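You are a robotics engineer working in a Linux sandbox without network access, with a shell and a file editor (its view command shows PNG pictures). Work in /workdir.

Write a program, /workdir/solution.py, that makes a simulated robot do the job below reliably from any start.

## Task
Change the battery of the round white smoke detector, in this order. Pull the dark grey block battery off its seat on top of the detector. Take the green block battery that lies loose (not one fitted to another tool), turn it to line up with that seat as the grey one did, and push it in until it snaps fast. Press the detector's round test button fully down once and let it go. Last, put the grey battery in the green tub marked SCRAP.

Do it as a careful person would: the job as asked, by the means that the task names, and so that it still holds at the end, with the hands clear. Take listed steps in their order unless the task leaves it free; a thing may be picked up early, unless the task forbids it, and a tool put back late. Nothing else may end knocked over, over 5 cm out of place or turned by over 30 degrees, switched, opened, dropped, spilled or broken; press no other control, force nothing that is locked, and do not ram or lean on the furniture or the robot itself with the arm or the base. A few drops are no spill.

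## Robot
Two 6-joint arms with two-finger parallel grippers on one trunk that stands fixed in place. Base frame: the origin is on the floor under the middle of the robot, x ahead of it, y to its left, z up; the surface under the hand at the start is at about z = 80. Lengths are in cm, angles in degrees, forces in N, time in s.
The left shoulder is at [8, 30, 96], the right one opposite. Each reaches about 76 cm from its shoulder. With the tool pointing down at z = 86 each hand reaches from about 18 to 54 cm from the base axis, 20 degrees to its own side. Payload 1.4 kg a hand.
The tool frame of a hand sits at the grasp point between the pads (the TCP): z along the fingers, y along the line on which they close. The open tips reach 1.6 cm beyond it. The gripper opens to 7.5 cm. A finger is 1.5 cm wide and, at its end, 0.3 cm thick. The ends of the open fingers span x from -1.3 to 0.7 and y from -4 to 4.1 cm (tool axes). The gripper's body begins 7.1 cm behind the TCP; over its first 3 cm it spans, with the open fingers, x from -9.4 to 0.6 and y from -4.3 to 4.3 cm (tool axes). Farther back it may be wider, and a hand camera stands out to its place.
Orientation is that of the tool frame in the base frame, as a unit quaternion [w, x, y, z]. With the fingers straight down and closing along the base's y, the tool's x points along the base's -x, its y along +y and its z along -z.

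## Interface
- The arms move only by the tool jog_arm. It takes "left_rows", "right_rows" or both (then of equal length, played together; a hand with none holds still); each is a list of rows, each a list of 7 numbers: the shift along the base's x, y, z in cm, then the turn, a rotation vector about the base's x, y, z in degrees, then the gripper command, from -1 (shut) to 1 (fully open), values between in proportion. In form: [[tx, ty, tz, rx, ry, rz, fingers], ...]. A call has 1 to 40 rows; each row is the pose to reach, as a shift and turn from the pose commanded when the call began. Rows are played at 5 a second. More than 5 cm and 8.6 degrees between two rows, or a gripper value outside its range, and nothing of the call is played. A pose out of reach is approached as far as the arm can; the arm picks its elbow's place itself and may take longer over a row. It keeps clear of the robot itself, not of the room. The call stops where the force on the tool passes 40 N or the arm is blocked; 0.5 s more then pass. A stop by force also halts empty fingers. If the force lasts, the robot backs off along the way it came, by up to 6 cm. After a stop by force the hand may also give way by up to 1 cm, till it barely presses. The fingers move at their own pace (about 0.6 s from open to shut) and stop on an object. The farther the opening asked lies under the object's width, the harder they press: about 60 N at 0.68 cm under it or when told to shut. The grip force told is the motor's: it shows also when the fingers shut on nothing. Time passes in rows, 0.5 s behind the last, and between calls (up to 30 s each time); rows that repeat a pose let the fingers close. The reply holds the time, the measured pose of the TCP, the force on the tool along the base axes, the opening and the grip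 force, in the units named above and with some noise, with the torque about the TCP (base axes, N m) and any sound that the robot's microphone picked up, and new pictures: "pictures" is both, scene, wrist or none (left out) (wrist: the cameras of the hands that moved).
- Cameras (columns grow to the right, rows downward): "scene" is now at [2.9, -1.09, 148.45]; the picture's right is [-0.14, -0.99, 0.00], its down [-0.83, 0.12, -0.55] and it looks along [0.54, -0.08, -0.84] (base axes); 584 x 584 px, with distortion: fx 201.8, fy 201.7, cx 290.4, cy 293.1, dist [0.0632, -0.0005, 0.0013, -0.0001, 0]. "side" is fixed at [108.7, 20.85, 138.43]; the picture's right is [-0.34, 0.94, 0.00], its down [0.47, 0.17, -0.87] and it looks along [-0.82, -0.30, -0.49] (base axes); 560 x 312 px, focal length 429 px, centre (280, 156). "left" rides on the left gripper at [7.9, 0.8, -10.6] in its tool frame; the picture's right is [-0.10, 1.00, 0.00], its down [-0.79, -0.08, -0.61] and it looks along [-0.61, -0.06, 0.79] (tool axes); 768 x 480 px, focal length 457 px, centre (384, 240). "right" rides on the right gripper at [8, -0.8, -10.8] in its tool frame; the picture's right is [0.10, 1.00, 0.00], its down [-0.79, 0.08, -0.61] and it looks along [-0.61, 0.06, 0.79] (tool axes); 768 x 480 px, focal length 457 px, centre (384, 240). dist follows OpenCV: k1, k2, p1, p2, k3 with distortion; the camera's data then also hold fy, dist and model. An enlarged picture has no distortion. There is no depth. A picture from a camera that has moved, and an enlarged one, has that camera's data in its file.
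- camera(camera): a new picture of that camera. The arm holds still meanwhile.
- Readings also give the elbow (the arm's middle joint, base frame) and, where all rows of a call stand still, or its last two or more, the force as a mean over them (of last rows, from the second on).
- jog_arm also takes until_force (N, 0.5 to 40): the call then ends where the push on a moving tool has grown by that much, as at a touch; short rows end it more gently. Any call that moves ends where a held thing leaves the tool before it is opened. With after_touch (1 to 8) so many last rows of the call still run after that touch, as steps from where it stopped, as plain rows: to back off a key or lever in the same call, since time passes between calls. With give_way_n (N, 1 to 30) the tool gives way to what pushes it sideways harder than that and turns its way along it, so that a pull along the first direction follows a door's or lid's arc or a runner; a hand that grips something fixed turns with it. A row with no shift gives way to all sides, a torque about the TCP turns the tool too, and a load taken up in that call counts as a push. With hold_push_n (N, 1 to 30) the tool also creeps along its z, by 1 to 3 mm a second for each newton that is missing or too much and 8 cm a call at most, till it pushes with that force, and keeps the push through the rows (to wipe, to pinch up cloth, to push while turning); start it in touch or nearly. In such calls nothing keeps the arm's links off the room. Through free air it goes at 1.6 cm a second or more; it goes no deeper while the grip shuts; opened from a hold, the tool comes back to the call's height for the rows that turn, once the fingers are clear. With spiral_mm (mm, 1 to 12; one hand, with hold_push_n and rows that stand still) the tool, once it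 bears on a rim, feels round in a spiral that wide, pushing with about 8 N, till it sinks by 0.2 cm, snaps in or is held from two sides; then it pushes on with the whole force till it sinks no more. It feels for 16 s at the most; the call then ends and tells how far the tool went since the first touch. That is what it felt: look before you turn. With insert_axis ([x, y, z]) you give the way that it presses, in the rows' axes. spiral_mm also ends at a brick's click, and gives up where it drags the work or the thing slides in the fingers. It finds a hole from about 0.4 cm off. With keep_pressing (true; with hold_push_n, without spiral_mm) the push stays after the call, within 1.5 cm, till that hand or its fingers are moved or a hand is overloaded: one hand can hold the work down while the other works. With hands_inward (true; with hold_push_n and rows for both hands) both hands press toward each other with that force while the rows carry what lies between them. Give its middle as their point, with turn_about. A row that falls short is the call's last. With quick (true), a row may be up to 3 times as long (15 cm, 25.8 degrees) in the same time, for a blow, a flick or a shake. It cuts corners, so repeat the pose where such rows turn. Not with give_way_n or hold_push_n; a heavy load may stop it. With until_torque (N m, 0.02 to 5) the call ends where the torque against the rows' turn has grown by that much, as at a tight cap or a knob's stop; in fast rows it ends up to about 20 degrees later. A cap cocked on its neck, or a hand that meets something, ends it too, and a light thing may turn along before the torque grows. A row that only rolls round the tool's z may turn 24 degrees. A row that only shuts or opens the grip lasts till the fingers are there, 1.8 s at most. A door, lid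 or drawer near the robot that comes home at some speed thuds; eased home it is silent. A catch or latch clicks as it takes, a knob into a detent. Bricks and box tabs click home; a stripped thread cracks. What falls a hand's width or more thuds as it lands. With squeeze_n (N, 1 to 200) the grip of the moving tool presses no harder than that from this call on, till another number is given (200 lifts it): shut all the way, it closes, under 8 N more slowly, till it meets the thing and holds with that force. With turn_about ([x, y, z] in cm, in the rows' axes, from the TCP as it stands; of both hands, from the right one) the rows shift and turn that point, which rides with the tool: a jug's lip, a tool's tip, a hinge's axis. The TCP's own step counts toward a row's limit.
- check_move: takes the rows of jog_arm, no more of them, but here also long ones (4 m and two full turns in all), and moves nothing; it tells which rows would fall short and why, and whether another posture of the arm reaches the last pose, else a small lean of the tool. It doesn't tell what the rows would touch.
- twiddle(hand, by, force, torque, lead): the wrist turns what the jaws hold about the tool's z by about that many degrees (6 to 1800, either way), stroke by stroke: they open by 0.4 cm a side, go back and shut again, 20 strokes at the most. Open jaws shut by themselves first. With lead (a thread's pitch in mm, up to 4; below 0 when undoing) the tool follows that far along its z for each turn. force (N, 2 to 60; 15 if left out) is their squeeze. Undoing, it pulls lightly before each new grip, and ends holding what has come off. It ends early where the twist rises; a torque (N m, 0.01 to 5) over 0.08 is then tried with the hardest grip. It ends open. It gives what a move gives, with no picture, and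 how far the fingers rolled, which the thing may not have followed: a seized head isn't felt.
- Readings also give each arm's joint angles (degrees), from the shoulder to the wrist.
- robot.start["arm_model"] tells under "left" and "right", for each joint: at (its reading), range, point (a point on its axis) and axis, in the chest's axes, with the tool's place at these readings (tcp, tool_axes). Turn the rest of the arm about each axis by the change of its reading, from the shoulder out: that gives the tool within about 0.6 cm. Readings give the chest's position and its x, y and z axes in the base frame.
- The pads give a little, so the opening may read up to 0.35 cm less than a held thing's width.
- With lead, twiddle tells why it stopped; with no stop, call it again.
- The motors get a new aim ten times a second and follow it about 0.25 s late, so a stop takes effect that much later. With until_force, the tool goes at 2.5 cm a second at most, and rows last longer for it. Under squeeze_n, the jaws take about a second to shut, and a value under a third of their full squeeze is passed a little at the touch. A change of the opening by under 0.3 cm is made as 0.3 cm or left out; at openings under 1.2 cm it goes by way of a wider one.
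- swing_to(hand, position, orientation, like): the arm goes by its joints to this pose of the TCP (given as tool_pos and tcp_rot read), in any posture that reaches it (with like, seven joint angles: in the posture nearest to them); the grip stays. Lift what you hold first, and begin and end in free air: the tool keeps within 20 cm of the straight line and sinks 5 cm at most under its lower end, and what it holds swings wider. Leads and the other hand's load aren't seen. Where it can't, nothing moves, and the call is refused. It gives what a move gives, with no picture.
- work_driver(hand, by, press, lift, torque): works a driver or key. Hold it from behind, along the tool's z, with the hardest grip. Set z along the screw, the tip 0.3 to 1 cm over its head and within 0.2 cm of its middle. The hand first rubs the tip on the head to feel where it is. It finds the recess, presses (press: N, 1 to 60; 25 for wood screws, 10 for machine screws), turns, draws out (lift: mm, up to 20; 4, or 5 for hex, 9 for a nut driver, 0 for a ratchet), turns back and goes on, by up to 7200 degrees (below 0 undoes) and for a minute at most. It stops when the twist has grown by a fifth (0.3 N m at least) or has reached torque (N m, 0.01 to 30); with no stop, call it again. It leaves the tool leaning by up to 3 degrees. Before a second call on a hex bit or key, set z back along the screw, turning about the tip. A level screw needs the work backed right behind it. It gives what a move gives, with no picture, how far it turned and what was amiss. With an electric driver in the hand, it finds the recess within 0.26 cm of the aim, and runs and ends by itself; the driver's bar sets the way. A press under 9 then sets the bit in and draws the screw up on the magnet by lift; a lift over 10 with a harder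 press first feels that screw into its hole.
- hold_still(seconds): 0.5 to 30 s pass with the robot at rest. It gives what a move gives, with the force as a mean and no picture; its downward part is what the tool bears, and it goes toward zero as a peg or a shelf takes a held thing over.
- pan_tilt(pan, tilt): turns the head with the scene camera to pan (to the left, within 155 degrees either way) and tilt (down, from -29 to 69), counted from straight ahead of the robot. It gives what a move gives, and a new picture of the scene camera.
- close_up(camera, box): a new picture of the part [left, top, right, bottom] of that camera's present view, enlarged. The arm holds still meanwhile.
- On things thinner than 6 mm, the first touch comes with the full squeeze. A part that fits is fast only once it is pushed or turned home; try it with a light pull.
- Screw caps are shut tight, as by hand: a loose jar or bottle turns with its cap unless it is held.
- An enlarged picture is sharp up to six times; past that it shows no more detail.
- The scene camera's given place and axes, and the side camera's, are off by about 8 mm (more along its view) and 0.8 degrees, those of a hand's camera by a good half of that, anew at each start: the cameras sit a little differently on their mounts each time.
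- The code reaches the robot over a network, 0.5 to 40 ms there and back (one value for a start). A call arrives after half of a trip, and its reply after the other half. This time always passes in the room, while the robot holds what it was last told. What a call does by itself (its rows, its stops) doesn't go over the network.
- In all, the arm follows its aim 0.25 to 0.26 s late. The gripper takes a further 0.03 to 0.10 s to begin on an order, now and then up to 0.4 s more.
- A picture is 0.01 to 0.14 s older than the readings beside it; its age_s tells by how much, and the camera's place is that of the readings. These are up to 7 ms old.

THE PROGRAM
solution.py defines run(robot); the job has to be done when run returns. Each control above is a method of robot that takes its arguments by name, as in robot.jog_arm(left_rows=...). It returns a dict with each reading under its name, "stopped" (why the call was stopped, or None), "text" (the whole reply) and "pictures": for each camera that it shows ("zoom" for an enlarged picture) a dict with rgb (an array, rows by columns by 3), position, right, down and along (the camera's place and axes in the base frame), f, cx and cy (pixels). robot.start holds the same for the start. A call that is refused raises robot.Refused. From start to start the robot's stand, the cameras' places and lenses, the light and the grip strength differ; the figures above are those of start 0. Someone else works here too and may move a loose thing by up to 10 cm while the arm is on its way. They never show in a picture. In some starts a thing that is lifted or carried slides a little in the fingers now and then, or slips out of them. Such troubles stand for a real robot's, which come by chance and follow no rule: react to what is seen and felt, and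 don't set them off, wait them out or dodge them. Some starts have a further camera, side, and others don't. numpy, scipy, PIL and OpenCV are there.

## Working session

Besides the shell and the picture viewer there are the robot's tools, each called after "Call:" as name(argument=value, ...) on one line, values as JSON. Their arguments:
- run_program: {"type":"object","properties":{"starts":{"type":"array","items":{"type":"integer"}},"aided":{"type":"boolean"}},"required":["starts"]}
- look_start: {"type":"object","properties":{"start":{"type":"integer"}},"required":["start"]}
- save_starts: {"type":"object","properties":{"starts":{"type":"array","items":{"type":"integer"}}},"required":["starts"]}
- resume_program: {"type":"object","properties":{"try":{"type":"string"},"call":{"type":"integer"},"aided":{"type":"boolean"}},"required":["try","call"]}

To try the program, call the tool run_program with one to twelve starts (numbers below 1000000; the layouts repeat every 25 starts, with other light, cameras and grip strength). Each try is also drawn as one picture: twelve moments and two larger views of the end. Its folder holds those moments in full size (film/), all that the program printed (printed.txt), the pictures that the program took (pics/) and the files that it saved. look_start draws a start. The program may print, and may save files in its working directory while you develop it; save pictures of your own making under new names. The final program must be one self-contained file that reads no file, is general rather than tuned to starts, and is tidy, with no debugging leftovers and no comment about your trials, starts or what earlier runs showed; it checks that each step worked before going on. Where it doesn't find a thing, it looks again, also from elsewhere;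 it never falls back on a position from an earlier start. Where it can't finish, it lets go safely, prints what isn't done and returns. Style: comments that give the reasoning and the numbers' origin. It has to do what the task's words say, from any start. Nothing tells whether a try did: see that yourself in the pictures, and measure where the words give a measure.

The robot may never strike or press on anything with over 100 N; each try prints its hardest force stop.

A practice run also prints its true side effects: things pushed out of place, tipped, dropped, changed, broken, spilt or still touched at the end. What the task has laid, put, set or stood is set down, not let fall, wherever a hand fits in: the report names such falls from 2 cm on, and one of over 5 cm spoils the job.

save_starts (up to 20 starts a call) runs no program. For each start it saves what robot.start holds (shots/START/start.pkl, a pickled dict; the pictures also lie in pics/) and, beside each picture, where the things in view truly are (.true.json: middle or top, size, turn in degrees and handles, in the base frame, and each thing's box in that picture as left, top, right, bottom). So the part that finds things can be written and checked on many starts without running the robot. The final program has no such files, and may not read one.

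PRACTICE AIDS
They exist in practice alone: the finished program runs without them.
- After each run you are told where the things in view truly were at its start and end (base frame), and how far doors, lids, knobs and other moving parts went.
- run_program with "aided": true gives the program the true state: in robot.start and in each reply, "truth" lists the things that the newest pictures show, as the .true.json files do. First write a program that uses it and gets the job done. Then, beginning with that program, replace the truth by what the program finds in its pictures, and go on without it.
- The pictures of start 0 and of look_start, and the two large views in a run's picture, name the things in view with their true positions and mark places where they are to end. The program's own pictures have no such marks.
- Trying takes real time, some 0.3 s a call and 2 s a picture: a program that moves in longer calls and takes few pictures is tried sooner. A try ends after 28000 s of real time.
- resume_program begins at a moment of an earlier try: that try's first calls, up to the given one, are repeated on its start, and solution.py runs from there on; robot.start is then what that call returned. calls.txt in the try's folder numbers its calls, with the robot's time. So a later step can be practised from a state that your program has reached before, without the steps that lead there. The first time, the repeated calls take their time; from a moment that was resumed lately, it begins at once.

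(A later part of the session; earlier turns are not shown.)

Call:
run_program(starts=[1000,1001,1002,1003,1004,1005,1006,1007,1008,1009,1010,1011])

```text
start 1000: the program ran to its end; ended at 161 s after 121 calls; force stops 0; side effects: none; picture: runs/074_start1000/film.png
truly, at the start (base frame, cm): smoke detector middle [50.0, 10.0, 81.5], turned 0.0 degrees; smoke detector test button middle [50.0, 7.8, 83.4], slid to -0.0 (shut 0.0, open 0.4); grey block battery middle [50.0, 12.0, 83.9], turned 0.0 degrees; green offcut tub middle [52.0, -18.0, 83.5], turned -90.0 degrees; green block battery middle [50.0, 23.0, 80.8], turned 0.0 degrees; pipe offcut middle [49.2, -21.0, 81.1], turned -81.0 degrees; pipe offcut middle [52.2, -20.9, 81.1], turned -63.0 degrees; pipe offcut middle [49.2, -14.0, 81.1], turned -90.0 degrees; pipe offcut middle [52.2, -13.9, 81.1], turned -72.0 degrees; pipe offcut middle [55.2, -13.9, 81.1], turned -54.0 degrees; oak moulding middle [67.0, -39.0, 84.0], turned -90.0 degrees; fixing batten middle [68.0, 37.0, 82.2], turned -90.0 degrees; skirting sample middle [67.5, -16.0, 85.9], turned -90.0 degrees; stud offcut middle [68.0, 12.0, 83.1], turned -90.0 degrees; claw hammer middle [80.8, 31.3, 81.6], turned -90.0 degrees; dowel joint block middle [81.0, -20.0, 82.0], turned -90.0 degrees
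truly, at the end (base frame, cm): smoke detector middle [50.0, 10.0, 81.5], turned 0.0 degrees; smoke detector test button middle [50.0, 7.8, 83.4], slid to -0.0 (shut 0.0, open 0.4); grey block battery middle [55.1, -18.3, 81.2], turned 0.0 degrees; green offcut tub middle [52.0, -18.0, 83.5], turned -90.0 degrees; pipe offcut middle [49.2, -21.0, 81.1], turned -81.0 degrees; pipe offcut middle [52.2, -20.9, 81.2], turned -63.0 degrees; pipe offcut middle [49.2, -14.0, 81.2], turned -90.0 degrees; pipe offcut middle [52.2, -14.0, 81.2], turned -72.0 degrees; green block battery middle [50.1, 12.0, 83.9], turned -1.0 degrees; pipe offcut middle [56.1, -12.8, 81.2], turned -47.0 degrees; oak moulding middle [67.0, -39.0, 84.0], turned -90.0 degrees; fixing batten middle [68.0, 37.0, 82.2], turned -90.0 degrees; sunk screw head middle [68.0, 27.0, 84.4], turned to -0.0 degrees (shut 0.0, open 360.0)
truly, parts that move: smoke detector test button slides from 0 (shut) to 4 (open) mm: -0 at the start, -0 to 4 on the way, -0 at the end; glue gun switch turns from -8 (shut) to 8 (open) degrees: -8 at the start, -8 to -8 on the way, -8 at the end; middle screw head turns from 0 (shut) to 360 (open) degrees: -0 at the start, -0 to -0 on the way, -0 at the end; left screw head turns from 0 (shut) to 360 (open) degrees: -0 at the start, -0 to -0 on the way, -0 at the end; sunk screw head turns from 0 (shut) to 360 (open) degrees: -0 at the start, -0 to -0 on the way, -0 at the end; middle screw slides from 0 (shut) to 22 (open) mm: -0 at the start, -0 to -0 on the way, -0 at the end; left screw slides from 0 (shut) to 22 (open) mm: -0 at the start, -0 to -0 on the way, -0 at the end; proud nail slides from 0 (shut) to 16 (open) mm: 0 at the start, 0 to 0 on the way, 0 at the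 end
done: pull off the grey battery
done: snap in the green battery
done: press the test button
done: put the grey battery in the tub

start 1001: the program ran to its end; ended at 244 s after 176 calls; force stops 0; side effects: none; picture: runs/074_start1001/film.png
truly, at the start (base frame, cm): smoke detector middle [50.0, 0.0, 81.5], turned 0.0 degrees; smoke detector test button middle [50.0, -2.2, 83.4], slid to -0.0 (shut 0.0, open 0.4); grey block battery middle [50.0, 2.0, 83.9], turned 0.0 degrees; green offcut tub middle [52.0, -28.0, 83.5], turned -90.0 degrees; pipe offcut middle [49.2, -31.0, 81.1], turned -81.0 degrees; pipe offcut middle [49.2, -24.0, 81.1], turned -90.0 degrees; pipe offcut middle [52.2, -30.9, 81.1], turned -63.0 degrees; pipe offcut middle [52.2, -23.9, 81.1], turned -72.0 degrees; pipe offcut middle [55.2, -23.9, 81.1], turned -54.0 degrees; green block battery middle [50.0, 13.0, 80.8], turned 0.0 degrees; fixing batten middle [68.0, 27.0, 82.2], turned -90.0 degrees; skirting sample middle [67.5, -26.0, 85.9], turned -90.0 degrees; oak moulding middle [67.0, -49.0, 84.0], turned -90.0 degrees; stud offcut middle [68.0, 2.0, 83.1], turned -90.0 degrees; fluted dowel middle [81.0, -30.0, 85.2], slid to 0.0 (shut 0.0, open 2.5); dowel joint block middle [81.0, -30.0, 82.0], turned -90.0 degrees
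truly, at the end (base frame, cm): smoke detector middle [50.2, 0.0, 81.5], turned 0.0 degrees; smoke detector test button middle [50.2, -2.2, 83.4], slid to -0.0 (shut 0.0, open 0.4); grey block battery middle [55.0, -28.2, 81.2], turned 0.0 degrees; green offcut tub middle [52.0, -28.0, 83.5], turned -90.0 degrees; pipe offcut middle [49.2, -31.0, 81.1], turned -81.0 degrees; pipe offcut middle [52.2, -30.9, 81.1], turned -63.0 degrees; pipe offcut middle [49.2, -24.0, 81.1], turned -90.0 degrees; pipe offcut middle [52.2, -23.9, 81.1], turned -72.0 degrees; pipe offcut middle [55.2, -23.9, 81.1], turned -54.0 degrees; oak moulding middle [67.0, -49.0, 84.0], turned -90.0 degrees; fixing batten middle [68.0, 27.0, 82.2], turned -90.0 degrees; skirting sample middle [67.5, -26.0, 85.9], turned -90.0 degrees; green block battery middle [50.2, 2.0, 83.9], turned 0.0 degrees; sunk screw head middle [68.0, 17.0, 84.4], turned to -0.0 degrees (shut 0.0, open 360.0)
truly, parts that move: smoke detector test button slides from 0 (shut) to 4 (open) mm: -0 at the start, -0 to 4 on the way, -0 at the end; fluted dowel slides from 0 (shut) to 25 (open) mm: 0 at the start, 0 to 0 on the way, 0 at the end; left screw head turns from 0 (shut) to 360 (open) degrees: -0 at the start, -0 to -0 on the way, -0 at the end; middle screw head turns from 0 (shut) to 360 (open) degrees: -0 at the start, -0 to -0 on the way, -0 at the end; sunk screw head turns from 0 (shut) to 360 (open) degrees: -0 at the start, -0 to -0 on the way, -0 at the end; middle screw slides from 0 (shut) to 22 (open) mm: -0 at the start, -0 to -0 on the way, -0 at the end; proud nail slides from 0 (shut) to 16 (open) mm: 0 at the start, 0 to 0 on the way, 0 at the end; left screw slides from 0 (shut) to 22 (open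) mm: -0 at the start, -0 to -0 on the way, -0 at the end
done: pull off the grey battery
setback: the green battery slipped out of the left hand
done: snap in the green battery
done: press the test button
done: put the grey battery in the tub

start 1002: the program ran to its end; ended at 171 s after 133 calls; force stops 0; side effects: none; picture: runs/074_start1002/film.png
truly, at the start (base frame, cm): smoke detector middle [45.0, 5.0, 81.5], turned 0.0 degrees; smoke detector test button middle [45.0, 2.8, 83.4], slid to -0.0 (shut 0.0, open 0.4); grey block battery middle [45.0, 7.0, 83.9], turned 0.0 degrees; green offcut tub middle [47.0, -23.0, 83.5], turned -90.0 degrees; green block battery middle [45.0, 18.0, 80.8], turned 0.0 degrees; pipe offcut middle [44.2, -26.0, 81.1], turned -81.0 degrees; pipe offcut middle [47.2, -25.9, 81.1], turned -63.0 degrees; pipe offcut middle [44.2, -19.0, 81.1], turned -90.0 degrees; pipe offcut middle [47.2, -18.9, 81.1], turned -72.0 degrees; pipe offcut middle [50.2, -18.9, 81.1], turned -54.0 degrees; fixing batten middle [63.0, 32.0, 82.2], turned -90.0 degrees; sunk screw head middle [63.0, 22.0, 84.4], turned to -0.0 degrees (shut 0.0, open 360.0); stud offcut middle [63.0, 7.0, 83.1], turned -90.0 degrees; skirting sample middle [62.5, -21.0, 85.9], turned -90.0 degrees; oak moulding middle [62.0, -44.0, 84.0], turned -90.0 degrees; claw hammer middle [75.8, 26.3, 81.6], turned -90.0 degrees
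truly, at the end (base frame, cm): smoke detector middle [45.1, 5.0, 81.5], turned 1.0 degrees; smoke detector test button middle [45.1, 2.8, 83.4], slid to -0.0 (shut 0.0, open 0.4); grey block battery middle [50.0, -23.5, 81.2], turned -1.0 degrees; green offcut tub middle [47.0, -23.0, 83.5], turned -90.0 degrees; pipe offcut middle [44.2, -26.0, 81.1], turned -81.0 degrees; pipe offcut middle [47.2, -25.9, 81.1], turned -63.0 degrees; pipe offcut middle [44.2, -19.0, 81.1], turned -90.0 degrees; pipe offcut middle [47.2, -18.9, 81.1], turned -72.0 degrees; pipe offcut middle [50.2, -18.9, 81.1], turned -54.0 degrees; oak moulding middle [62.0, -44.0, 84.0], turned -90.0 degrees; fixing batten middle [63.0, 32.0, 82.2], turned -90.0 degrees; sunk screw head middle [63.0, 22.0, 84.4], turned to -0.0 degrees (shut 0.0, open 360.0); skirting sample middle [62.5, -21.0, 85.9], turned -90.0 degrees; green block battery middle [45.0, 7.0, 83.9], turned 0.0 degrees; glue gun switch middle [70.0, -62.0, 94.9], turned to -8.0 degrees (shut -8.0, open 8.0)
truly, parts that move: smoke detector test button slides from 0 (shut) to 4 (open) mm: -0 at the start, -0 to 4 on the way, -0 at the end; sunk screw head turns from 0 (shut) to 360 (open) degrees: -0 at the start, -0 to -0 on the way, -0 at the end; glue gun switch turns from -8 (shut) to 8 (open) degrees: -8 at the start, -8 to -8 on the way, -8 at the end; left screw head turns from 0 (shut) to 360 (open) degrees: -0 at the start, -0 to -0 on the way, -0 at the end; middle screw head turns from 0 (shut) to 360 (open) degrees: -0 at the start, -0 to -0 on the way, -0 at the end; left screw slides from 0 (shut) to 22 (open) mm: -0 at the start, -0 to -0 on the way, -0 at the end; middle screw slides from 0 (shut) to 22 (open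) mm: -0 at the start, -0 to -0 on the way, -0 at the end; proud nail slides from 0 (shut) to 16 (open) mm: 0 at the start, 0 to 0 on the way, 0 at the end
done: pull off the grey battery
done: snap in the green battery
done: press the test button
setback: the grey battery is not where it was
done: put the grey battery in the tub

start 1003: the program ran to its end; ended at 204 s after 160 calls; force stops 0; side effects: none; picture: runs/074_start1003/film.png
truly, at the start (base frame, cm): smoke detector middle [50.0, 5.0, 81.5], turned 0.0 degrees; smoke detector test button middle [50.0, 2.8, 83.4], slid to -0.0 (shut 0.0, open 0.4); grey block battery middle [50.0, 7.0, 83.9], turned 0.0 degrees; green offcut tub middle [52.0, -23.0, 83.5], turned -90.0 degrees; pipe offcut middle [49.2, -26.0, 81.1], turned -81.0 degrees; pipe offcut middle [52.2, -25.9, 81.1], turned -63.0 degrees; pipe offcut middle [49.2, -19.0, 81.1], turned -90.0 degrees; green block battery middle [50.0, 18.0, 80.8], turned 0.0 degrees; pipe offcut middle [52.2, -18.9, 81.1], turned -72.0 degrees; pipe offcut middle [55.2, -18.9, 81.1], turned -54.0 degrees; fixing batten middle [68.0, 32.0, 82.2], turned -90.0 degrees; skirting sample middle [67.5, -21.0, 85.9], turned -90.0 degrees; oak moulding middle [67.0, -44.0, 84.0], turned -90.0 degrees; proud nail middle [68.0, 7.0, 87.3], slid to 0.0 (shut 0.0, open 1.6); stud offcut middle [68.0, 7.0, 83.1], turned -90.0 degrees; claw hammer middle [80.8, 26.3, 81.6], turned -90.0 degrees
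truly, at the end (base frame, cm): smoke detector middle [50.3, 5.1, 81.5], turned -1.0 degrees; smoke detector test button middle [50.2, 2.9, 83.4], slid to -0.0 (shut 0.0, open 0.4); grey block battery middle [55.1, -23.3, 81.2], turned -1.0 degrees; green offcut tub middle [52.0, -23.0, 83.5], turned -90.0 degrees; pipe offcut middle [49.2, -26.0, 81.1], turned -81.0 degrees; pipe offcut middle [52.2, -25.9, 81.1], turned -63.0 degrees; pipe offcut middle [49.2, -19.0, 81.1], turned -90.0 degrees; pipe offcut middle [52.2, -18.9, 81.1], turned -72.0 degrees; pipe offcut middle [55.1, -18.6, 81.1], turned -52.0 degrees; oak moulding middle [67.0, -44.0, 84.0], turned -90.0 degrees; fixing batten middle [68.0, 32.0, 82.2], turned -90.0 degrees; green block battery middle [50.3, 7.1, 83.9], turned -1.0 degrees; sunk screw head middle [68.0, 22.0, 84.4], turned to -0.0 degrees (shut 0.0, open 360.0); skirting sample middle [67.5, -21.0, 85.9], turned -90.0 degrees
truly, parts that move: smoke detector test button slides from 0 (shut) to 4 (open) mm: -0 at the start, -0 to 4 on the way, -0 at the end; proud nail slides from 0 (shut) to 16 (open) mm: 0 at the start, 0 to 0 on the way, 0 at the end; left screw head turns from 0 (shut) to 360 (open) degrees: -0 at the start, -0 to -0 on the way, -0 at the end; middle screw head turns from 0 (shut) to 360 (open) degrees: -0 at the start, -0 to -0 on the way, -0 at the end; sunk screw head turns from 0 (shut) to 360 (open) degrees: -0 at the start, -0 to -0 on the way, -0 at the end; middle screw slides from 0 (shut) to 22 (open) mm: -0 at the start, -0 to -0 on the way, -0 at the end; left screw slides from 0 (shut) to 22 (open) mm: -0 at the start, -0 to -0 on the way, -0 at the end
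done: pull off the grey battery
done: snap in the green battery
done: press the test button
setback: the grey battery is not where it was
done: put the grey battery in the tub

start 1004: the program ran to its end; ended at 166 s after 121 calls; force stops 0; side effects: none; picture: runs/074_start1004/film.png
truly, at the start (base frame, cm): smoke detector middle [50.0, 10.0, 81.5], turned 0.0 degrees; smoke detector test button middle [50.0, 7.8, 83.4], slid to -0.0 (shut 0.0, open 0.4); grey block battery middle [50.0, 12.0, 83.9], turned 0.0 degrees; green offcut tub middle [52.0, -18.0, 83.5], turned -90.0 degrees; green block battery middle [50.0, 23.0, 80.8], turned 0.0 degrees; pipe offcut middle [49.2, -21.0, 81.1], turned -81.0 degrees; pipe offcut middle [52.2, -20.9, 81.1], turned -63.0 degrees; pipe offcut middle [49.2, -14.0, 81.1], turned -90.0 degrees; pipe offcut middle [52.2, -13.9, 81.1], turned -72.0 degrees; pipe offcut middle [55.2, -13.9, 81.1], turned -54.0 degrees; oak moulding middle [67.0, -39.0, 84.0], turned -90.0 degrees; fixing batten middle [68.0, 37.0, 82.2], turned -90.0 degrees; skirting sample middle [67.5, -16.0, 85.9], turned -90.0 degrees; stud offcut middle [68.0, 12.0, 83.1], turned -90.0 degrees; claw hammer middle [80.8, 31.3, 81.6], turned -90.0 degrees; glue gun trigger middle [74.1, -55.4, 88.5], slid to -0.0 (shut 0.0, open 1.2)
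truly, at the end (base frame, cm): smoke detector middle [50.2, 10.1, 81.5], turned -1.0 degrees; smoke detector test button middle [50.2, 7.9, 83.4], slid to -0.0 (shut 0.0, open 0.4); grey block battery middle [55.4, -18.3, 81.2], turned 0.0 degrees; green offcut tub middle [52.0, -18.0, 83.5], turned -90.0 degrees; pipe offcut middle [49.2, -21.0, 81.2], turned -81.0 degrees; pipe offcut middle [52.2, -20.9, 81.2], turned -63.0 degrees; pipe offcut middle [49.2, -14.0, 81.2], turned -90.0 degrees; green block battery middle [50.2, 12.1, 83.9], turned -1.0 degrees; pipe offcut middle [52.2, -13.9, 81.2], turned -72.0 degrees; oak moulding middle [67.0, -39.0, 84.0], turned -90.0 degrees; fixing batten middle [68.0, 37.0, 82.2], turned -90.0 degrees; pipe offcut middle [55.1, -13.5, 81.1], turned -52.0 degrees; sunk screw head middle [68.0, 27.0, 84.4], turned to -0.0 degrees (shut 0.0, open 360.0)
truly, parts that move: smoke detector test button slides from 0 (shut) to 4 (open) mm: -0 at the start, -0 to 4 on the way, -0 at the end; glue gun trigger slides from 0 (shut) to 12 (open) mm: -0 at the start, -0 to -0 on the way, -0 at the end; fluted dowel slides from 0 (shut) to 25 (open) mm: 0 at the start, 0 to 0 on the way, 0 at the end; middle screw head turns from 0 (shut) to 360 (open) degrees: -0 at the start, -0 to -0 on the way, -0 at the end; left screw head turns from 0 (shut) to 360 (open) degrees: -0 at the start, -0 to -0 on the way, -0 at the end; sunk screw head turns from 0 (shut) to 360 (open) degrees: -0 at the start, -0 to -0 on the way, -0 at the end; middle screw slides from 0 (shut) to 22 (open) mm: -0 at the start, -0 to -0 on the way, -0 at the end; proud nail slides from 0 (shut) to 16 (open) mm: 0 at the start, 0 to 0 on the way, 0 at the end
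done: pull off the grey battery
done: snap in the green battery
done: press the test button
done: put the grey battery in the tub

start 1005: the program ran to its end; ended at 178 s after 127 calls; force stops 0; side effects: none; picture: runs/074_start1005/film.png
truly, at the start (base frame, cm): smoke detector middle [50.0, 0.0, 81.5], turned 0.0 degrees; smoke detector test button middle [50.0, -2.2, 83.4], slid to -0.0 (shut 0.0, open 0.4); grey block battery middle [50.0, 2.0, 83.9], turned 0.0 degrees; green offcut tub middle [52.0, -28.0, 83.5], turned -90.0 degrees; pipe offcut middle [49.2, -31.0, 81.1], turned -81.0 degrees; pipe offcut middle [49.2, -24.0, 81.1], turned -90.0 degrees; pipe offcut middle [52.2, -30.9, 81.1], turned -63.0 degrees; pipe offcut middle [52.2, -23.9, 81.1], turned -72.0 degrees; pipe offcut middle [55.2, -23.9, 81.1], turned -54.0 degrees; green block battery middle [50.0, 13.0, 80.8], turned 0.0 degrees; fixing batten middle [68.0, 27.0, 82.2], turned -90.0 degrees; skirting sample middle [67.5, -26.0, 85.9], turned -90.0 degrees; oak moulding middle [67.0, -49.0, 84.0], turned -90.0 degrees; stud offcut middle [68.0, 2.0, 83.1], turned -90.0 degrees; fluted dowel middle [81.0, -30.0, 85.2], slid to 0.0 (shut 0.0, open 2.5); claw hammer middle [80.8, 21.3, 81.6], turned -90.0 degrees
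truly, at the end (base frame, cm): smoke detector middle [50.0, 0.0, 81.5], turned 0.0 degrees; smoke detector test button middle [50.0, -2.2, 83.4], slid to -0.0 (shut 0.0, open 0.4); grey block battery middle [55.3, -28.3, 81.2], turned 0.0 degrees; green offcut tub middle [52.0, -28.0, 83.5], turned -90.0 degrees; pipe offcut middle [49.2, -31.0, 81.2], turned -81.0 degrees; pipe offcut middle [52.2, -30.9, 81.2], turned -63.0 degrees; pipe offcut middle [49.2, -24.0, 81.2], turned -90.0 degrees; pipe offcut middle [52.2, -23.9, 81.2], turned -72.0 degrees; pipe offcut middle [55.9, -22.6, 81.2], turned -51.0 degrees; oak moulding middle [67.0, -49.0, 84.0], turned -90.0 degrees; skirting sample middle [67.5, -26.0, 85.9], turned -90.0 degrees; fixing batten middle [68.0, 27.0, 82.2], turned -90.0 degrees; sunk screw head middle [68.0, 17.0, 84.4], turned to -0.0 degrees (shut 0.0, open 360.0); green block battery middle [50.0, 2.0, 83.9], turned 0.0 degrees
truly, parts that move: smoke detector test button slides from 0 (shut) to 4 (open) mm: -0 at the start, -0 to 4 on the way, -0 at the end; fluted dowel slides from 0 (shut) to 25 (open) mm: 0 at the start, 0 to 0 on the way, 0 at the end; left screw head turns from 0 (shut) to 360 (open) degrees: -0 at the start, -0 to -0 on the way, -0 at the end; middle screw head turns from 0 (shut) to 360 (open) degrees: -0 at the start, -0 to -0 on the way, -0 at the end; sunk screw head turns from 0 (shut) to 360 (open) degrees: -0 at the start, -0 to -0 on the way, -0 at the end; middle screw slides from 0 (shut) to 22 (open) mm: -0 at the start, -0 to -0 on the way, -0 at the end; proud nail slides from 0 (shut) to 16 (open) mm: 0 at the start, 0 to 0 on the way, 0 at the end; left screw slides from 0 (shut) to 22 (open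) mm: -0 at the start, -0 to -0 on the way, -0 at the end
done: pull off the grey battery
done: snap in the green battery
done: press the test button
done: put the grey battery in the tub

start 1006: the program ran to its end; ended at 156 s after 120 calls; force stops 0; side effects: none; picture: runs/074_start1006/film.png
truly, at the start (base frame, cm): smoke detector middle [45.0, 5.0, 81.5], turned 0.0 degrees; smoke detector test button middle [45.0, 2.8, 83.4], slid to -0.0 (shut 0.0, open 0.4); grey block battery middle [45.0, 7.0, 83.9], turned 0.0 degrees; green offcut tub middle [47.0, -23.0, 83.5], turned -90.0 degrees; green block battery middle [45.0, 18.0, 80.8], turned 0.0 degrees; pipe offcut middle [44.2, -26.0, 81.1], turned -81.0 degrees; pipe offcut middle [47.2, -25.9, 81.1], turned -63.0 degrees; pipe offcut middle [44.2, -19.0, 81.1], turned -90.0 degrees; pipe offcut middle [47.2, -18.9, 81.1], turned -72.0 degrees; pipe offcut middle [50.2, -18.9, 81.1], turned -54.0 degrees; fixing batten middle [63.0, 32.0, 82.2], turned -90.0 degrees; sunk screw head middle [63.0, 22.0, 84.4], turned to -0.0 degrees (shut 0.0, open 360.0); stud offcut middle [63.0, 7.0, 83.1], turned -90.0 degrees; skirting sample middle [62.5, -21.0, 85.9], turned -90.0 degrees; oak moulding middle [62.0, -44.0, 84.0], turned -90.0 degrees; claw hammer middle [75.8, 26.3, 81.6], turned -90.0 degrees
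truly, at the end (base frame, cm): smoke detector middle [45.1, 5.1, 81.5], turned 0.0 degrees; smoke detector test button middle [45.1, 2.9, 83.4], slid to -0.0 (shut 0.0, open 0.4); grey block battery middle [50.3, -23.4, 81.2], turned 0.0 degrees; green offcut tub middle [47.0, -23.0, 83.5], turned -90.0 degrees; pipe offcut middle [44.2, -26.0, 81.1], turned -81.0 degrees; pipe offcut middle [47.2, -25.9, 81.2], turned -63.0 degrees; pipe offcut middle [44.2, -19.0, 81.1], turned -90.0 degrees; pipe offcut middle [47.2, -18.9, 81.1], turned -72.0 degrees; pipe offcut middle [50.1, -18.6, 81.1], turned -52.0 degrees; oak moulding middle [62.0, -44.0, 84.0], turned -90.0 degrees; fixing batten middle [63.0, 32.0, 82.2], turned -90.0 degrees; sunk screw head middle [63.0, 22.0, 84.4], turned to -0.0 degrees (shut 0.0, open 360.0); skirting sample middle [62.5, -21.0, 85.9], turned -90.0 degrees; green block battery middle [45.1, 7.1, 83.9], turned 0.0 degrees; glue gun switch middle [70.0, -62.0, 94.9], turned to -8.0 degrees (shut -8.0, open 8.0); glue gun middle [68.6, -59.6, 87.3], turned -150.0 degrees
truly, parts that move: smoke detector test button slides from 0 (shut) to 4 (open) mm: -0 at the start, -0 to 4 on the way, -0 at the end; sunk screw head turns from 0 (shut) to 360 (open) degrees: -0 at the start, -0 to -0 on the way, -0 at the end; glue gun switch turns from -8 (shut) to 8 (open) degrees: -8 at the start, -8 to -8 on the way, -8 at the end; left screw head turns from 0 (shut) to 360 (open) degrees: -0 at the start, -0 to -0 on the way, -0 at the end; middle screw head turns from 0 (shut) to 360 (open) degrees: -0 at the start, -0 to -0 on the way, -0 at the end; middle screw slides from 0 (shut) to 22 (open) mm: -0 at the start, -0 to -0 on the way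, -0 at the end; proud nail slides from 0 (shut) to 16 (open) mm: 0 at the start, 0 to 0 on the way, 0 at the end; left screw slides from 0 (shut) to 22 (open) mm: -0 at the start, -0 to -0 on the way, -0 at the end
done: pull off the grey battery
done: snap in the green battery
done: press the test button
done: put the grey battery in the tub

start 1007: the program ran to its end; ended at 177 s after 133 calls; force stops 0; side effects: none; picture: runs/074_start1007/film.png
truly, at the start (base frame, cm): smoke detector middle [50.0, 5.0, 81.5], turned 0.0 degrees; smoke detector test button middle [50.0, 2.8, 83.4], slid to -0.0 (shut 0.0, open 0.4); grey block battery middle [50.0, 7.0, 83.9], turned 0.0 degrees; green offcut tub middle [52.0, -23.0, 83.5], turned -90.0 degrees; pipe offcut middle [49.2, -26.0, 81.1], turned -81.0 degrees; pipe offcut middle [52.2, -25.9, 81.1], turned -63.0 degrees; pipe offcut middle [49.2, -19.0, 81.1], turned -90.0 degrees; green block battery middle [50.0, 18.0, 80.8], turned 0.0 degrees; pipe offcut middle [52.2, -18.9, 81.1], turned -72.0 degrees; pipe offcut middle [55.2, -18.9, 81.1], turned -54.0 degrees; fixing batten middle [68.0, 32.0, 82.2], turned -90.0 degrees; skirting sample middle [67.5, -21.0, 85.9], turned -90.0 degrees; oak moulding middle [67.0, -44.0, 84.0], turned -90.0 degrees; stud offcut middle [68.0, 7.0, 83.1], turned -90.0 degrees; claw hammer middle [80.8, 26.3, 81.6], turned -90.0 degrees; fluted dowel middle [81.0, -25.0, 85.2], slid to 0.0 (shut 0.0, open 2.5)
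truly, at the end (base frame, cm): smoke detector middle [50.2, 5.1, 81.5], turned -1.0 degrees; smoke detector test button middle [50.2, 2.9, 83.4], slid to -0.0 (shut 0.0, open 0.4); grey block battery middle [55.4, -23.4, 81.2], turned -1.0 degrees; green offcut tub middle [52.0, -23.0, 83.5], turned -90.0 degrees; pipe offcut middle [49.2, -26.0, 81.2], turned -81.0 degrees; pipe offcut middle [52.2, -25.9, 81.2], turned -63.0 degrees; pipe offcut middle [49.2, -19.0, 81.2], turned -90.0 degrees; pipe offcut middle [52.2, -18.9, 81.2], turned -72.0 degrees; pipe offcut middle [55.1, -18.7, 81.1], turned -53.0 degrees; oak moulding middle [67.0, -44.0, 84.0], turned -90.0 degrees; green block battery middle [50.3, 7.1, 83.9], turned -1.0 degrees; fixing batten middle [68.0, 32.0, 82.2], turned -90.0 degrees; sunk screw head middle [68.0, 22.0, 84.4], turned to -0.0 degrees (shut 0.0, open 360.0); skirting sample middle [67.5, -21.0, 85.9], turned -90.0 degrees
truly, parts that move: smoke detector test button slides from 0 (shut) to 4 (open) mm: -0 at the start, -0 to 4 on the way, -0 at the end; fluted dowel slides from 0 (shut) to 25 (open) mm: 0 at the start, 0 to 0 on the way, 0 at the end; left screw head turns from 0 (shut) to 360 (open) degrees: -0 at the start, -0 to -0 on the way, -0 at the end; middle screw head turns from 0 (shut) to 360 (open) degrees: -0 at the start, -0 to -0 on the way, -0 at the end; sunk screw head turns from 0 (shut) to 360 (open) degrees: -0 at the start, -0 to -0 on the way, -0 at the end; middle screw slides from 0 (shut) to 22 (open) mm: -0 at the start, -0 to -0 on the way, -0 at the end; proud nail slides from 0 (shut) to 16 (open) mm: 0 at the start, 0 to 0 on the way, 0 at the end; left screw slides from 0 (shut) to 22 (open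) mm: -0 at the start, -0 to -0 on the way, -0 at the end
done: pull off the grey battery
done: snap in the green battery
done: press the test button
done: put the grey battery in the tub

start 1008: the program ran to its end; ended at 235 s after 186 calls; force stops 0; side effects: none; picture: runs/074_start1008/film.png
truly, at the start (base frame, cm): smoke detector middle [50.0, 10.0, 81.5], turned 0.0 degrees; smoke detector test button middle [50.0, 7.8, 83.4], slid to -0.0 (shut 0.0, open 0.4); grey block battery middle [50.0, 12.0, 83.9], turned 0.0 degrees; green offcut tub middle [52.0, -18.0, 83.5], turned -90.0 degrees; pipe offcut middle [49.2, -21.0, 81.1], turned -81.0 degrees; green block battery middle [50.0, 23.0, 80.8], turned 0.0 degrees; pipe offcut middle [52.2, -20.9, 81.1], turned -63.0 degrees; pipe offcut middle [49.2, -14.0, 81.1], turned -90.0 degrees; pipe offcut middle [52.2, -13.9, 81.1], turned -72.0 degrees; pipe offcut middle [55.2, -13.9, 81.1], turned -54.0 degrees; sunk screw head middle [68.0, 27.0, 84.4], turned to -0.0 degrees (shut 0.0, open 360.0); oak moulding middle [67.0, -39.0, 84.0], turned -90.0 degrees; fixing batten middle [68.0, 37.0, 82.2], turned -90.0 degrees; skirting sample middle [67.5, -16.0, 85.9], turned -90.0 degrees; stud offcut middle [68.0, 12.0, 83.1], turned -90.0 degrees; claw hammer middle [80.8, 31.3, 81.6], turned -90.0 degrees
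truly, at the end (base frame, cm): smoke detector middle [49.9, 9.6, 81.5], turned -1.0 degrees; smoke detector test button middle [49.8, 7.4, 83.4], slid to -0.0 (shut 0.0, open 0.4); grey block battery middle [55.1, -18.6, 81.2], turned -1.0 degrees; green offcut tub middle [52.0, -18.0, 83.5], turned -90.0 degrees; pipe offcut middle [49.2, -21.0, 81.2], turned -81.0 degrees; pipe offcut middle [52.2, -20.9, 81.2], turned -63.0 degrees; pipe offcut middle [49.2, -14.0, 81.2], turned -90.0 degrees; pipe offcut middle [52.2, -14.0, 81.1], turned -72.0 degrees; green block battery middle [49.9, 11.6, 83.9], turned -2.0 degrees; pipe offcut middle [54.6, -13.8, 81.1], turned -51.0 degrees; oak moulding middle [67.0, -39.0, 84.0], turned -90.0 degrees; fixing batten middle [68.0, 37.0, 82.2], turned -90.0 degrees; sunk screw head middle [68.0, 27.0, 84.4], turned to -0.0 degrees (shut 0.0, open 360.0)
truly, parts that move: smoke detector test button slides from 0 (shut) to 4 (open) mm: -0 at the start, -0 to 4 on the way, -0 at the end; sunk screw head turns from 0 (shut) to 360 (open) degrees: -0 at the start, -0 to -0 on the way, -0 at the end; fluted dowel slides from 0 (shut) to 25 (open) mm: 0 at the start, 0 to 0 on the way, 0 at the end; middle screw head turns from 0 (shut) to 360 (open) degrees: -0 at the start, -0 to -0 on the way, -0 at the end; left screw head turns from 0 (shut) to 360 (open) degrees: -0 at the start, -0 to -0 on the way, -0 at the end; middle screw slides from 0 (shut) to 22 (open) mm: -0 at the start, -0 to -0 on the way, -0 at the end; proud nail slides from 0 (shut) to 16 (open) mm: 0 at the start, 0 to 0 on the way, 0 at the end; left screw slides from 0 (shut) to 22 (open) mm: -0 at the start, -0 to -0 on the way, -0 at the end
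done: pull off the grey battery
setback: the green battery slipped out of the left hand
done: snap in the green battery
done: press the test button
done: put the grey battery in the tub

start 1009: the program ran to its end; ended at 172 s after 124 calls; force stops 0; side effects: none; picture: runs/074_start1009/film.png
truly, at the start (base frame, cm): smoke detector middle [50.0, 0.0, 81.5], turned 0.0 degrees; smoke detector test button middle [50.0, -2.2, 83.4], slid to -0.0 (shut 0.0, open 0.4); grey block battery middle [50.0, 2.0, 83.9], turned 0.0 degrees; green offcut tub middle [52.0, -28.0, 83.5], turned -90.0 degrees; pipe offcut middle [49.2, -31.0, 81.1], turned -81.0 degrees; pipe offcut middle [49.2, -24.0, 81.1], turned -90.0 degrees; pipe offcut middle [52.2, -30.9, 81.1], turned -63.0 degrees; pipe offcut middle [52.2, -23.9, 81.1], turned -72.0 degrees; pipe offcut middle [55.2, -23.9, 81.1], turned -54.0 degrees; green block battery middle [50.0, 13.0, 80.8], turned 0.0 degrees; fixing batten middle [68.0, 27.0, 82.2], turned -90.0 degrees; skirting sample middle [67.5, -26.0, 85.9], turned -90.0 degrees; oak moulding middle [67.0, -49.0, 84.0], turned -90.0 degrees; stud offcut middle [68.0, 2.0, 83.1], turned -90.0 degrees; dowel joint block middle [81.0, -30.0, 82.0], turned -90.0 degrees; claw hammer middle [80.8, 21.3, 81.6], turned -90.0 degrees
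truly, at the end (base frame, cm): smoke detector middle [49.9, 0.1, 81.5], turned 1.0 degrees; smoke detector test button middle [50.0, -2.1, 83.4], slid to -0.0 (shut 0.0, open 0.4); grey block battery middle [55.3, -28.3, 81.2], turned 0.0 degrees; green offcut tub middle [52.0, -28.0, 83.5], turned -90.0 degrees; pipe offcut middle [49.2, -31.0, 81.1], turned -81.0 degrees; pipe offcut middle [52.2, -30.9, 81.2], turned -63.0 degrees; pipe offcut middle [49.2, -24.0, 81.1], turned -90.0 degrees; pipe offcut middle [52.2, -23.9, 81.1], turned -72.0 degrees; pipe offcut middle [56.0, -22.7, 81.2], turned -51.0 degrees; oak moulding middle [67.0, -49.0, 84.0], turned -90.0 degrees; skirting sample middle [67.5, -26.0, 85.9], turned -90.0 degrees; fixing batten middle [68.0, 27.0, 82.2], turned -90.0 degrees
truly, parts that move: smoke detector test button slides from 0 (shut) to 4 (open) mm: -0 at the start, -0 to 4 on the way, -0 at the end; left screw head turns from 0 (shut) to 360 (open) degrees: -0 at the start, -0 to -0 on the way, -0 at the end; middle screw head turns from 0 (shut) to 360 (open) degrees: -0 at the start, -0 to -0 on the way, -0 at the end; sunk screw head turns from 0 (shut) to 360 (open) degrees: -0 at the start, -0 to -0 on the way, -0 at the end; middle screw slides from 0 (shut) to 22 (open) mm: -0 at the start, -0 to -0 on the way, -0 at the end; proud nail slides from 0 (shut) to 16 (open) mm: 0 at the start, 0 to 0 on the way, 0 at the end; left screw slides from 0 (shut) to 22 (open) mm: -0 at the start, -0 to -0 on the way, -0 at the end
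done: pull off the grey battery
done: snap in the green battery
done: press the test button
done: put the grey battery in the tub

start 1010: the program ran to its end; ended at 194 s after 152 calls; force stops 0; side effects: none; picture: runs/074_start1010/film.png
truly, at the start (base frame, cm): smoke detector middle [45.0, 5.0, 81.5], turned 0.0 degrees; smoke detector test button middle [45.0, 2.8, 83.4], slid to -0.0 (shut 0.0, open 0.4); grey block battery middle [45.0, 7.0, 83.9], turned 0.0 degrees; green offcut tub middle [47.0, -23.0, 83.5], turned -90.0 degrees; green block battery middle [45.0, 18.0, 80.8], turned 0.0 degrees; pipe offcut middle [44.2, -26.0, 81.1], turned -81.0 degrees; pipe offcut middle [47.2, -25.9, 81.1], turned -63.0 degrees; pipe offcut middle [44.2, -19.0, 81.1], turned -90.0 degrees; pipe offcut middle [47.2, -18.9, 81.1], turned -72.0 degrees; pipe offcut middle [50.2, -18.9, 81.1], turned -54.0 degrees; fixing batten middle [63.0, 32.0, 82.2], turned -90.0 degrees; stud offcut middle [63.0, 7.0, 83.1], turned -90.0 degrees; skirting sample middle [62.5, -21.0, 85.9], turned -90.0 degrees; oak moulding middle [62.0, -44.0, 84.0], turned -90.0 degrees; claw hammer middle [75.8, 26.3, 81.6], turned -90.0 degrees; drill driver chuck middle [78.7, 41.0, 100.7], turned to -0.0 degrees (shut 0.0, open 360.0)
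truly, at the end (base frame, cm): smoke detector middle [45.1, 5.0, 81.5], turned 1.0 degrees; smoke detector test button middle [45.1, 2.8, 83.4], slid to -0.0 (shut 0.0, open 0.4); grey block battery middle [49.9, -23.2, 81.2], turned 0.0 degrees; green offcut tub middle [47.0, -23.0, 83.5], turned -90.0 degrees; pipe offcut middle [44.2, -26.0, 81.1], turned -81.0 degrees; pipe offcut middle [47.2, -25.9, 81.2], turned -63.0 degrees; pipe offcut middle [44.2, -19.0, 81.2], turned -90.0 degrees; pipe offcut middle [47.2, -19.0, 81.2], turned -72.0 degrees; pipe offcut middle [50.2, -18.7, 81.1], turned -51.0 degrees; oak moulding middle [62.0, -44.0, 84.0], turned -90.0 degrees; fixing batten middle [63.0, 32.0, 82.2], turned -90.0 degrees; sunk screw head middle [63.0, 22.0, 84.4], turned to -0.0 degrees (shut 0.0, open 360.0); green block battery middle [45.0, 7.0, 83.9], turned 0.0 degrees; skirting sample middle [62.5, -21.0, 85.9], turned -90.0 degrees; glue gun trigger middle [69.1, -60.4, 88.5], slid to -0.0 (shut 0.0, open 1.2); glue gun switch middle [70.0, -62.0, 94.9], turned to -8.0 degrees (shut -8.0, open 8.0)
truly, parts that move: smoke detector test button slides from 0 (shut) to 4 (open) mm: -0 at the start, -0 to 4 on the way, -0 at the end; drill driver chuck turns from 0 (shut) to 360 (open) degrees: -0 at the start, -0 to -0 on the way, -0 at the end; glue gun trigger slides from 0 (shut) to 12 (open) mm: -0 at the start, -0 to -0 on the way, -0 at the end; glue gun switch turns from -8 (shut) to 8 (open) degrees: -8 at the start, -8 to -8 on the way, -8 at the end; left screw head turns from 0 (shut) to 360 (open) degrees: -0 at the start, -0 to -0 on the way, -0 at the end; middle screw head turns from 0 (shut) to 360 (open) degrees: -0 at the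 start, -0 to -0 on the way, -0 at the end; sunk screw head turns from 0 (shut) to 360 (open) degrees: -0 at the start, -0 to -0 on the way, -0 at the end; middle screw slides from 0 (shut) to 22 (open) mm: -0 at the start, -0 to -0 on the way, -0 at the end
done: pull off the grey battery
done: snap in the green battery
done: press the test button
setback: the grey battery is not where it was
setback: the grey battery slipped out of the right hand
done: put the grey battery in the tub

start 1011: the program ran to its end; ended at 157 s after 116 calls; force stops 0; side effects: none; picture: runs/074_start1011/film.png
truly, at the start (base frame, cm): smoke detector middle [50.0, 5.0, 81.5], turned 0.0 degrees; smoke detector test button middle [50.0, 2.8, 83.4], slid to -0.0 (shut 0.0, open 0.4); grey block battery middle [50.0, 7.0, 83.9], turned 0.0 degrees; green offcut tub middle [52.0, -23.0, 83.5], turned -90.0 degrees; pipe offcut middle [49.2, -26.0, 81.1], turned -81.0 degrees; pipe offcut middle [52.2, -25.9, 81.1], turned -63.0 degrees; pipe offcut middle [49.2, -19.0, 81.1], turned -90.0 degrees; green block battery middle [50.0, 18.0, 80.8], turned 0.0 degrees; pipe offcut middle [52.2, -18.9, 81.1], turned -72.0 degrees; pipe offcut middle [55.2, -18.9, 81.1], turned -54.0 degrees; fixing batten middle [68.0, 32.0, 82.2], turned -90.0 degrees; skirting sample middle [67.5, -21.0, 85.9], turned -90.0 degrees; oak moulding middle [67.0, -44.0, 84.0], turned -90.0 degrees; stud offcut middle [68.0, 7.0, 83.1], turned -90.0 degrees; claw hammer middle [80.8, 26.3, 81.6], turned -90.0 degrees; dowel joint block middle [81.0, -25.0, 82.0], turned -90.0 degrees
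truly, at the end (base frame, cm): smoke detector middle [50.1, 5.1, 81.5], turned 0.0 degrees; smoke detector test button middle [50.1, 2.9, 83.4], slid to -0.0 (shut 0.0, open 0.4); grey block battery middle [54.8, -23.2, 81.2], turned 0.0 degrees; green offcut tub middle [52.0, -23.0, 83.5], turned -90.0 degrees; pipe offcut middle [49.2, -26.0, 81.1], turned -81.0 degrees; pipe offcut middle [52.2, -25.9, 81.1], turned -63.0 degrees; pipe offcut middle [49.2, -19.0, 81.1], turned -90.0 degrees; pipe offcut middle [52.2, -18.9, 81.1], turned -72.0 degrees; pipe offcut middle [54.8, -18.9, 81.1], turned -45.0 degrees; fixing batten middle [68.0, 32.0, 82.2], turned -90.0 degrees; oak moulding middle [67.0, -44.0, 84.0], turned -90.0 degrees; green block battery middle [50.1, 7.1, 83.9], turned 0.0 degrees; sunk screw head middle [68.0, 22.0, 84.4], turned to -0.0 degrees (shut 0.0, open 360.0); skirting sample middle [67.5, -21.0, 85.9], turned -90.0 degrees
truly, parts that move: smoke detector test button slides from 0 (shut) to 4 (open) mm: -0 at the start, -0 to 4 on the way, -0 at the end; left screw head turns from 0 (shut) to 360 (open) degrees: -0 at the start, -0 to -0 on the way, -0 at the end; middle screw head turns from 0 (shut) to 360 (open) degrees: -0 at the start, -0 to -0 on the way, -0 at the end; sunk screw head turns from 0 (shut) to 360 (open) degrees: -0 at the start, -0 to -0 on the way, -0 at the end; middle screw slides from 0 (shut) to 22 (open) mm: -0 at the start, -0 to -0 on the way, -0 at the end; proud nail slides from 0 (shut) to 16 (open) mm: 0 at the start, 0 to 0 on the way, 0 at the end; left screw slides from 0 (shut) to 22 (open) mm: -0 at the start, -0 to -0 on the way, -0 at the end
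done: pull off the grey battery
done: snap in the green battery
done: press the test button
done: put the grey battery in the tub
```

```bash
cd /workdir; ls runs | tail -15; cmp solution.py dev/sol.py && echo same; for d in runs/074_*; do echo $d $(grep -ci click $d/calls.txt) $(grep -ci snap $d/calls.txt); done; head -5 runs/074_start1009/calls.txt; cat runs/074_start1009/printed.txt
```

```text
073_start144
073_start145
073_start146
074_start1000
074_start1001
074_start1002
074_start1003
074_start1004
074_start1005
074_start1006
074_start1007
074_start1008
074_start1009
074_start1010
074_start1011
same
runs/074_start1000 0 0
runs/074_start1001 0 0
runs/074_start1002 0 0
runs/074_start1003 0 0
runs/074_start1004 0 0
runs/074_start1005 0 0
runs/074_start1006 0 0
runs/074_start1007 0 0
runs/074_start1008 0 0
runs/074_start1009 0 0
runs/074_start1010 0 0
runs/074_start1011 0 0
1 1.6 s pan_tilt
2 2.5 s jog_arm
3 4.5 s jog_arm
4 5.7 s jog_arm
5 7.6 s jog_arm
done: pull off the grey battery
done: snap in the green battery
done: press the test button
done: put the grey battery in the tub
```

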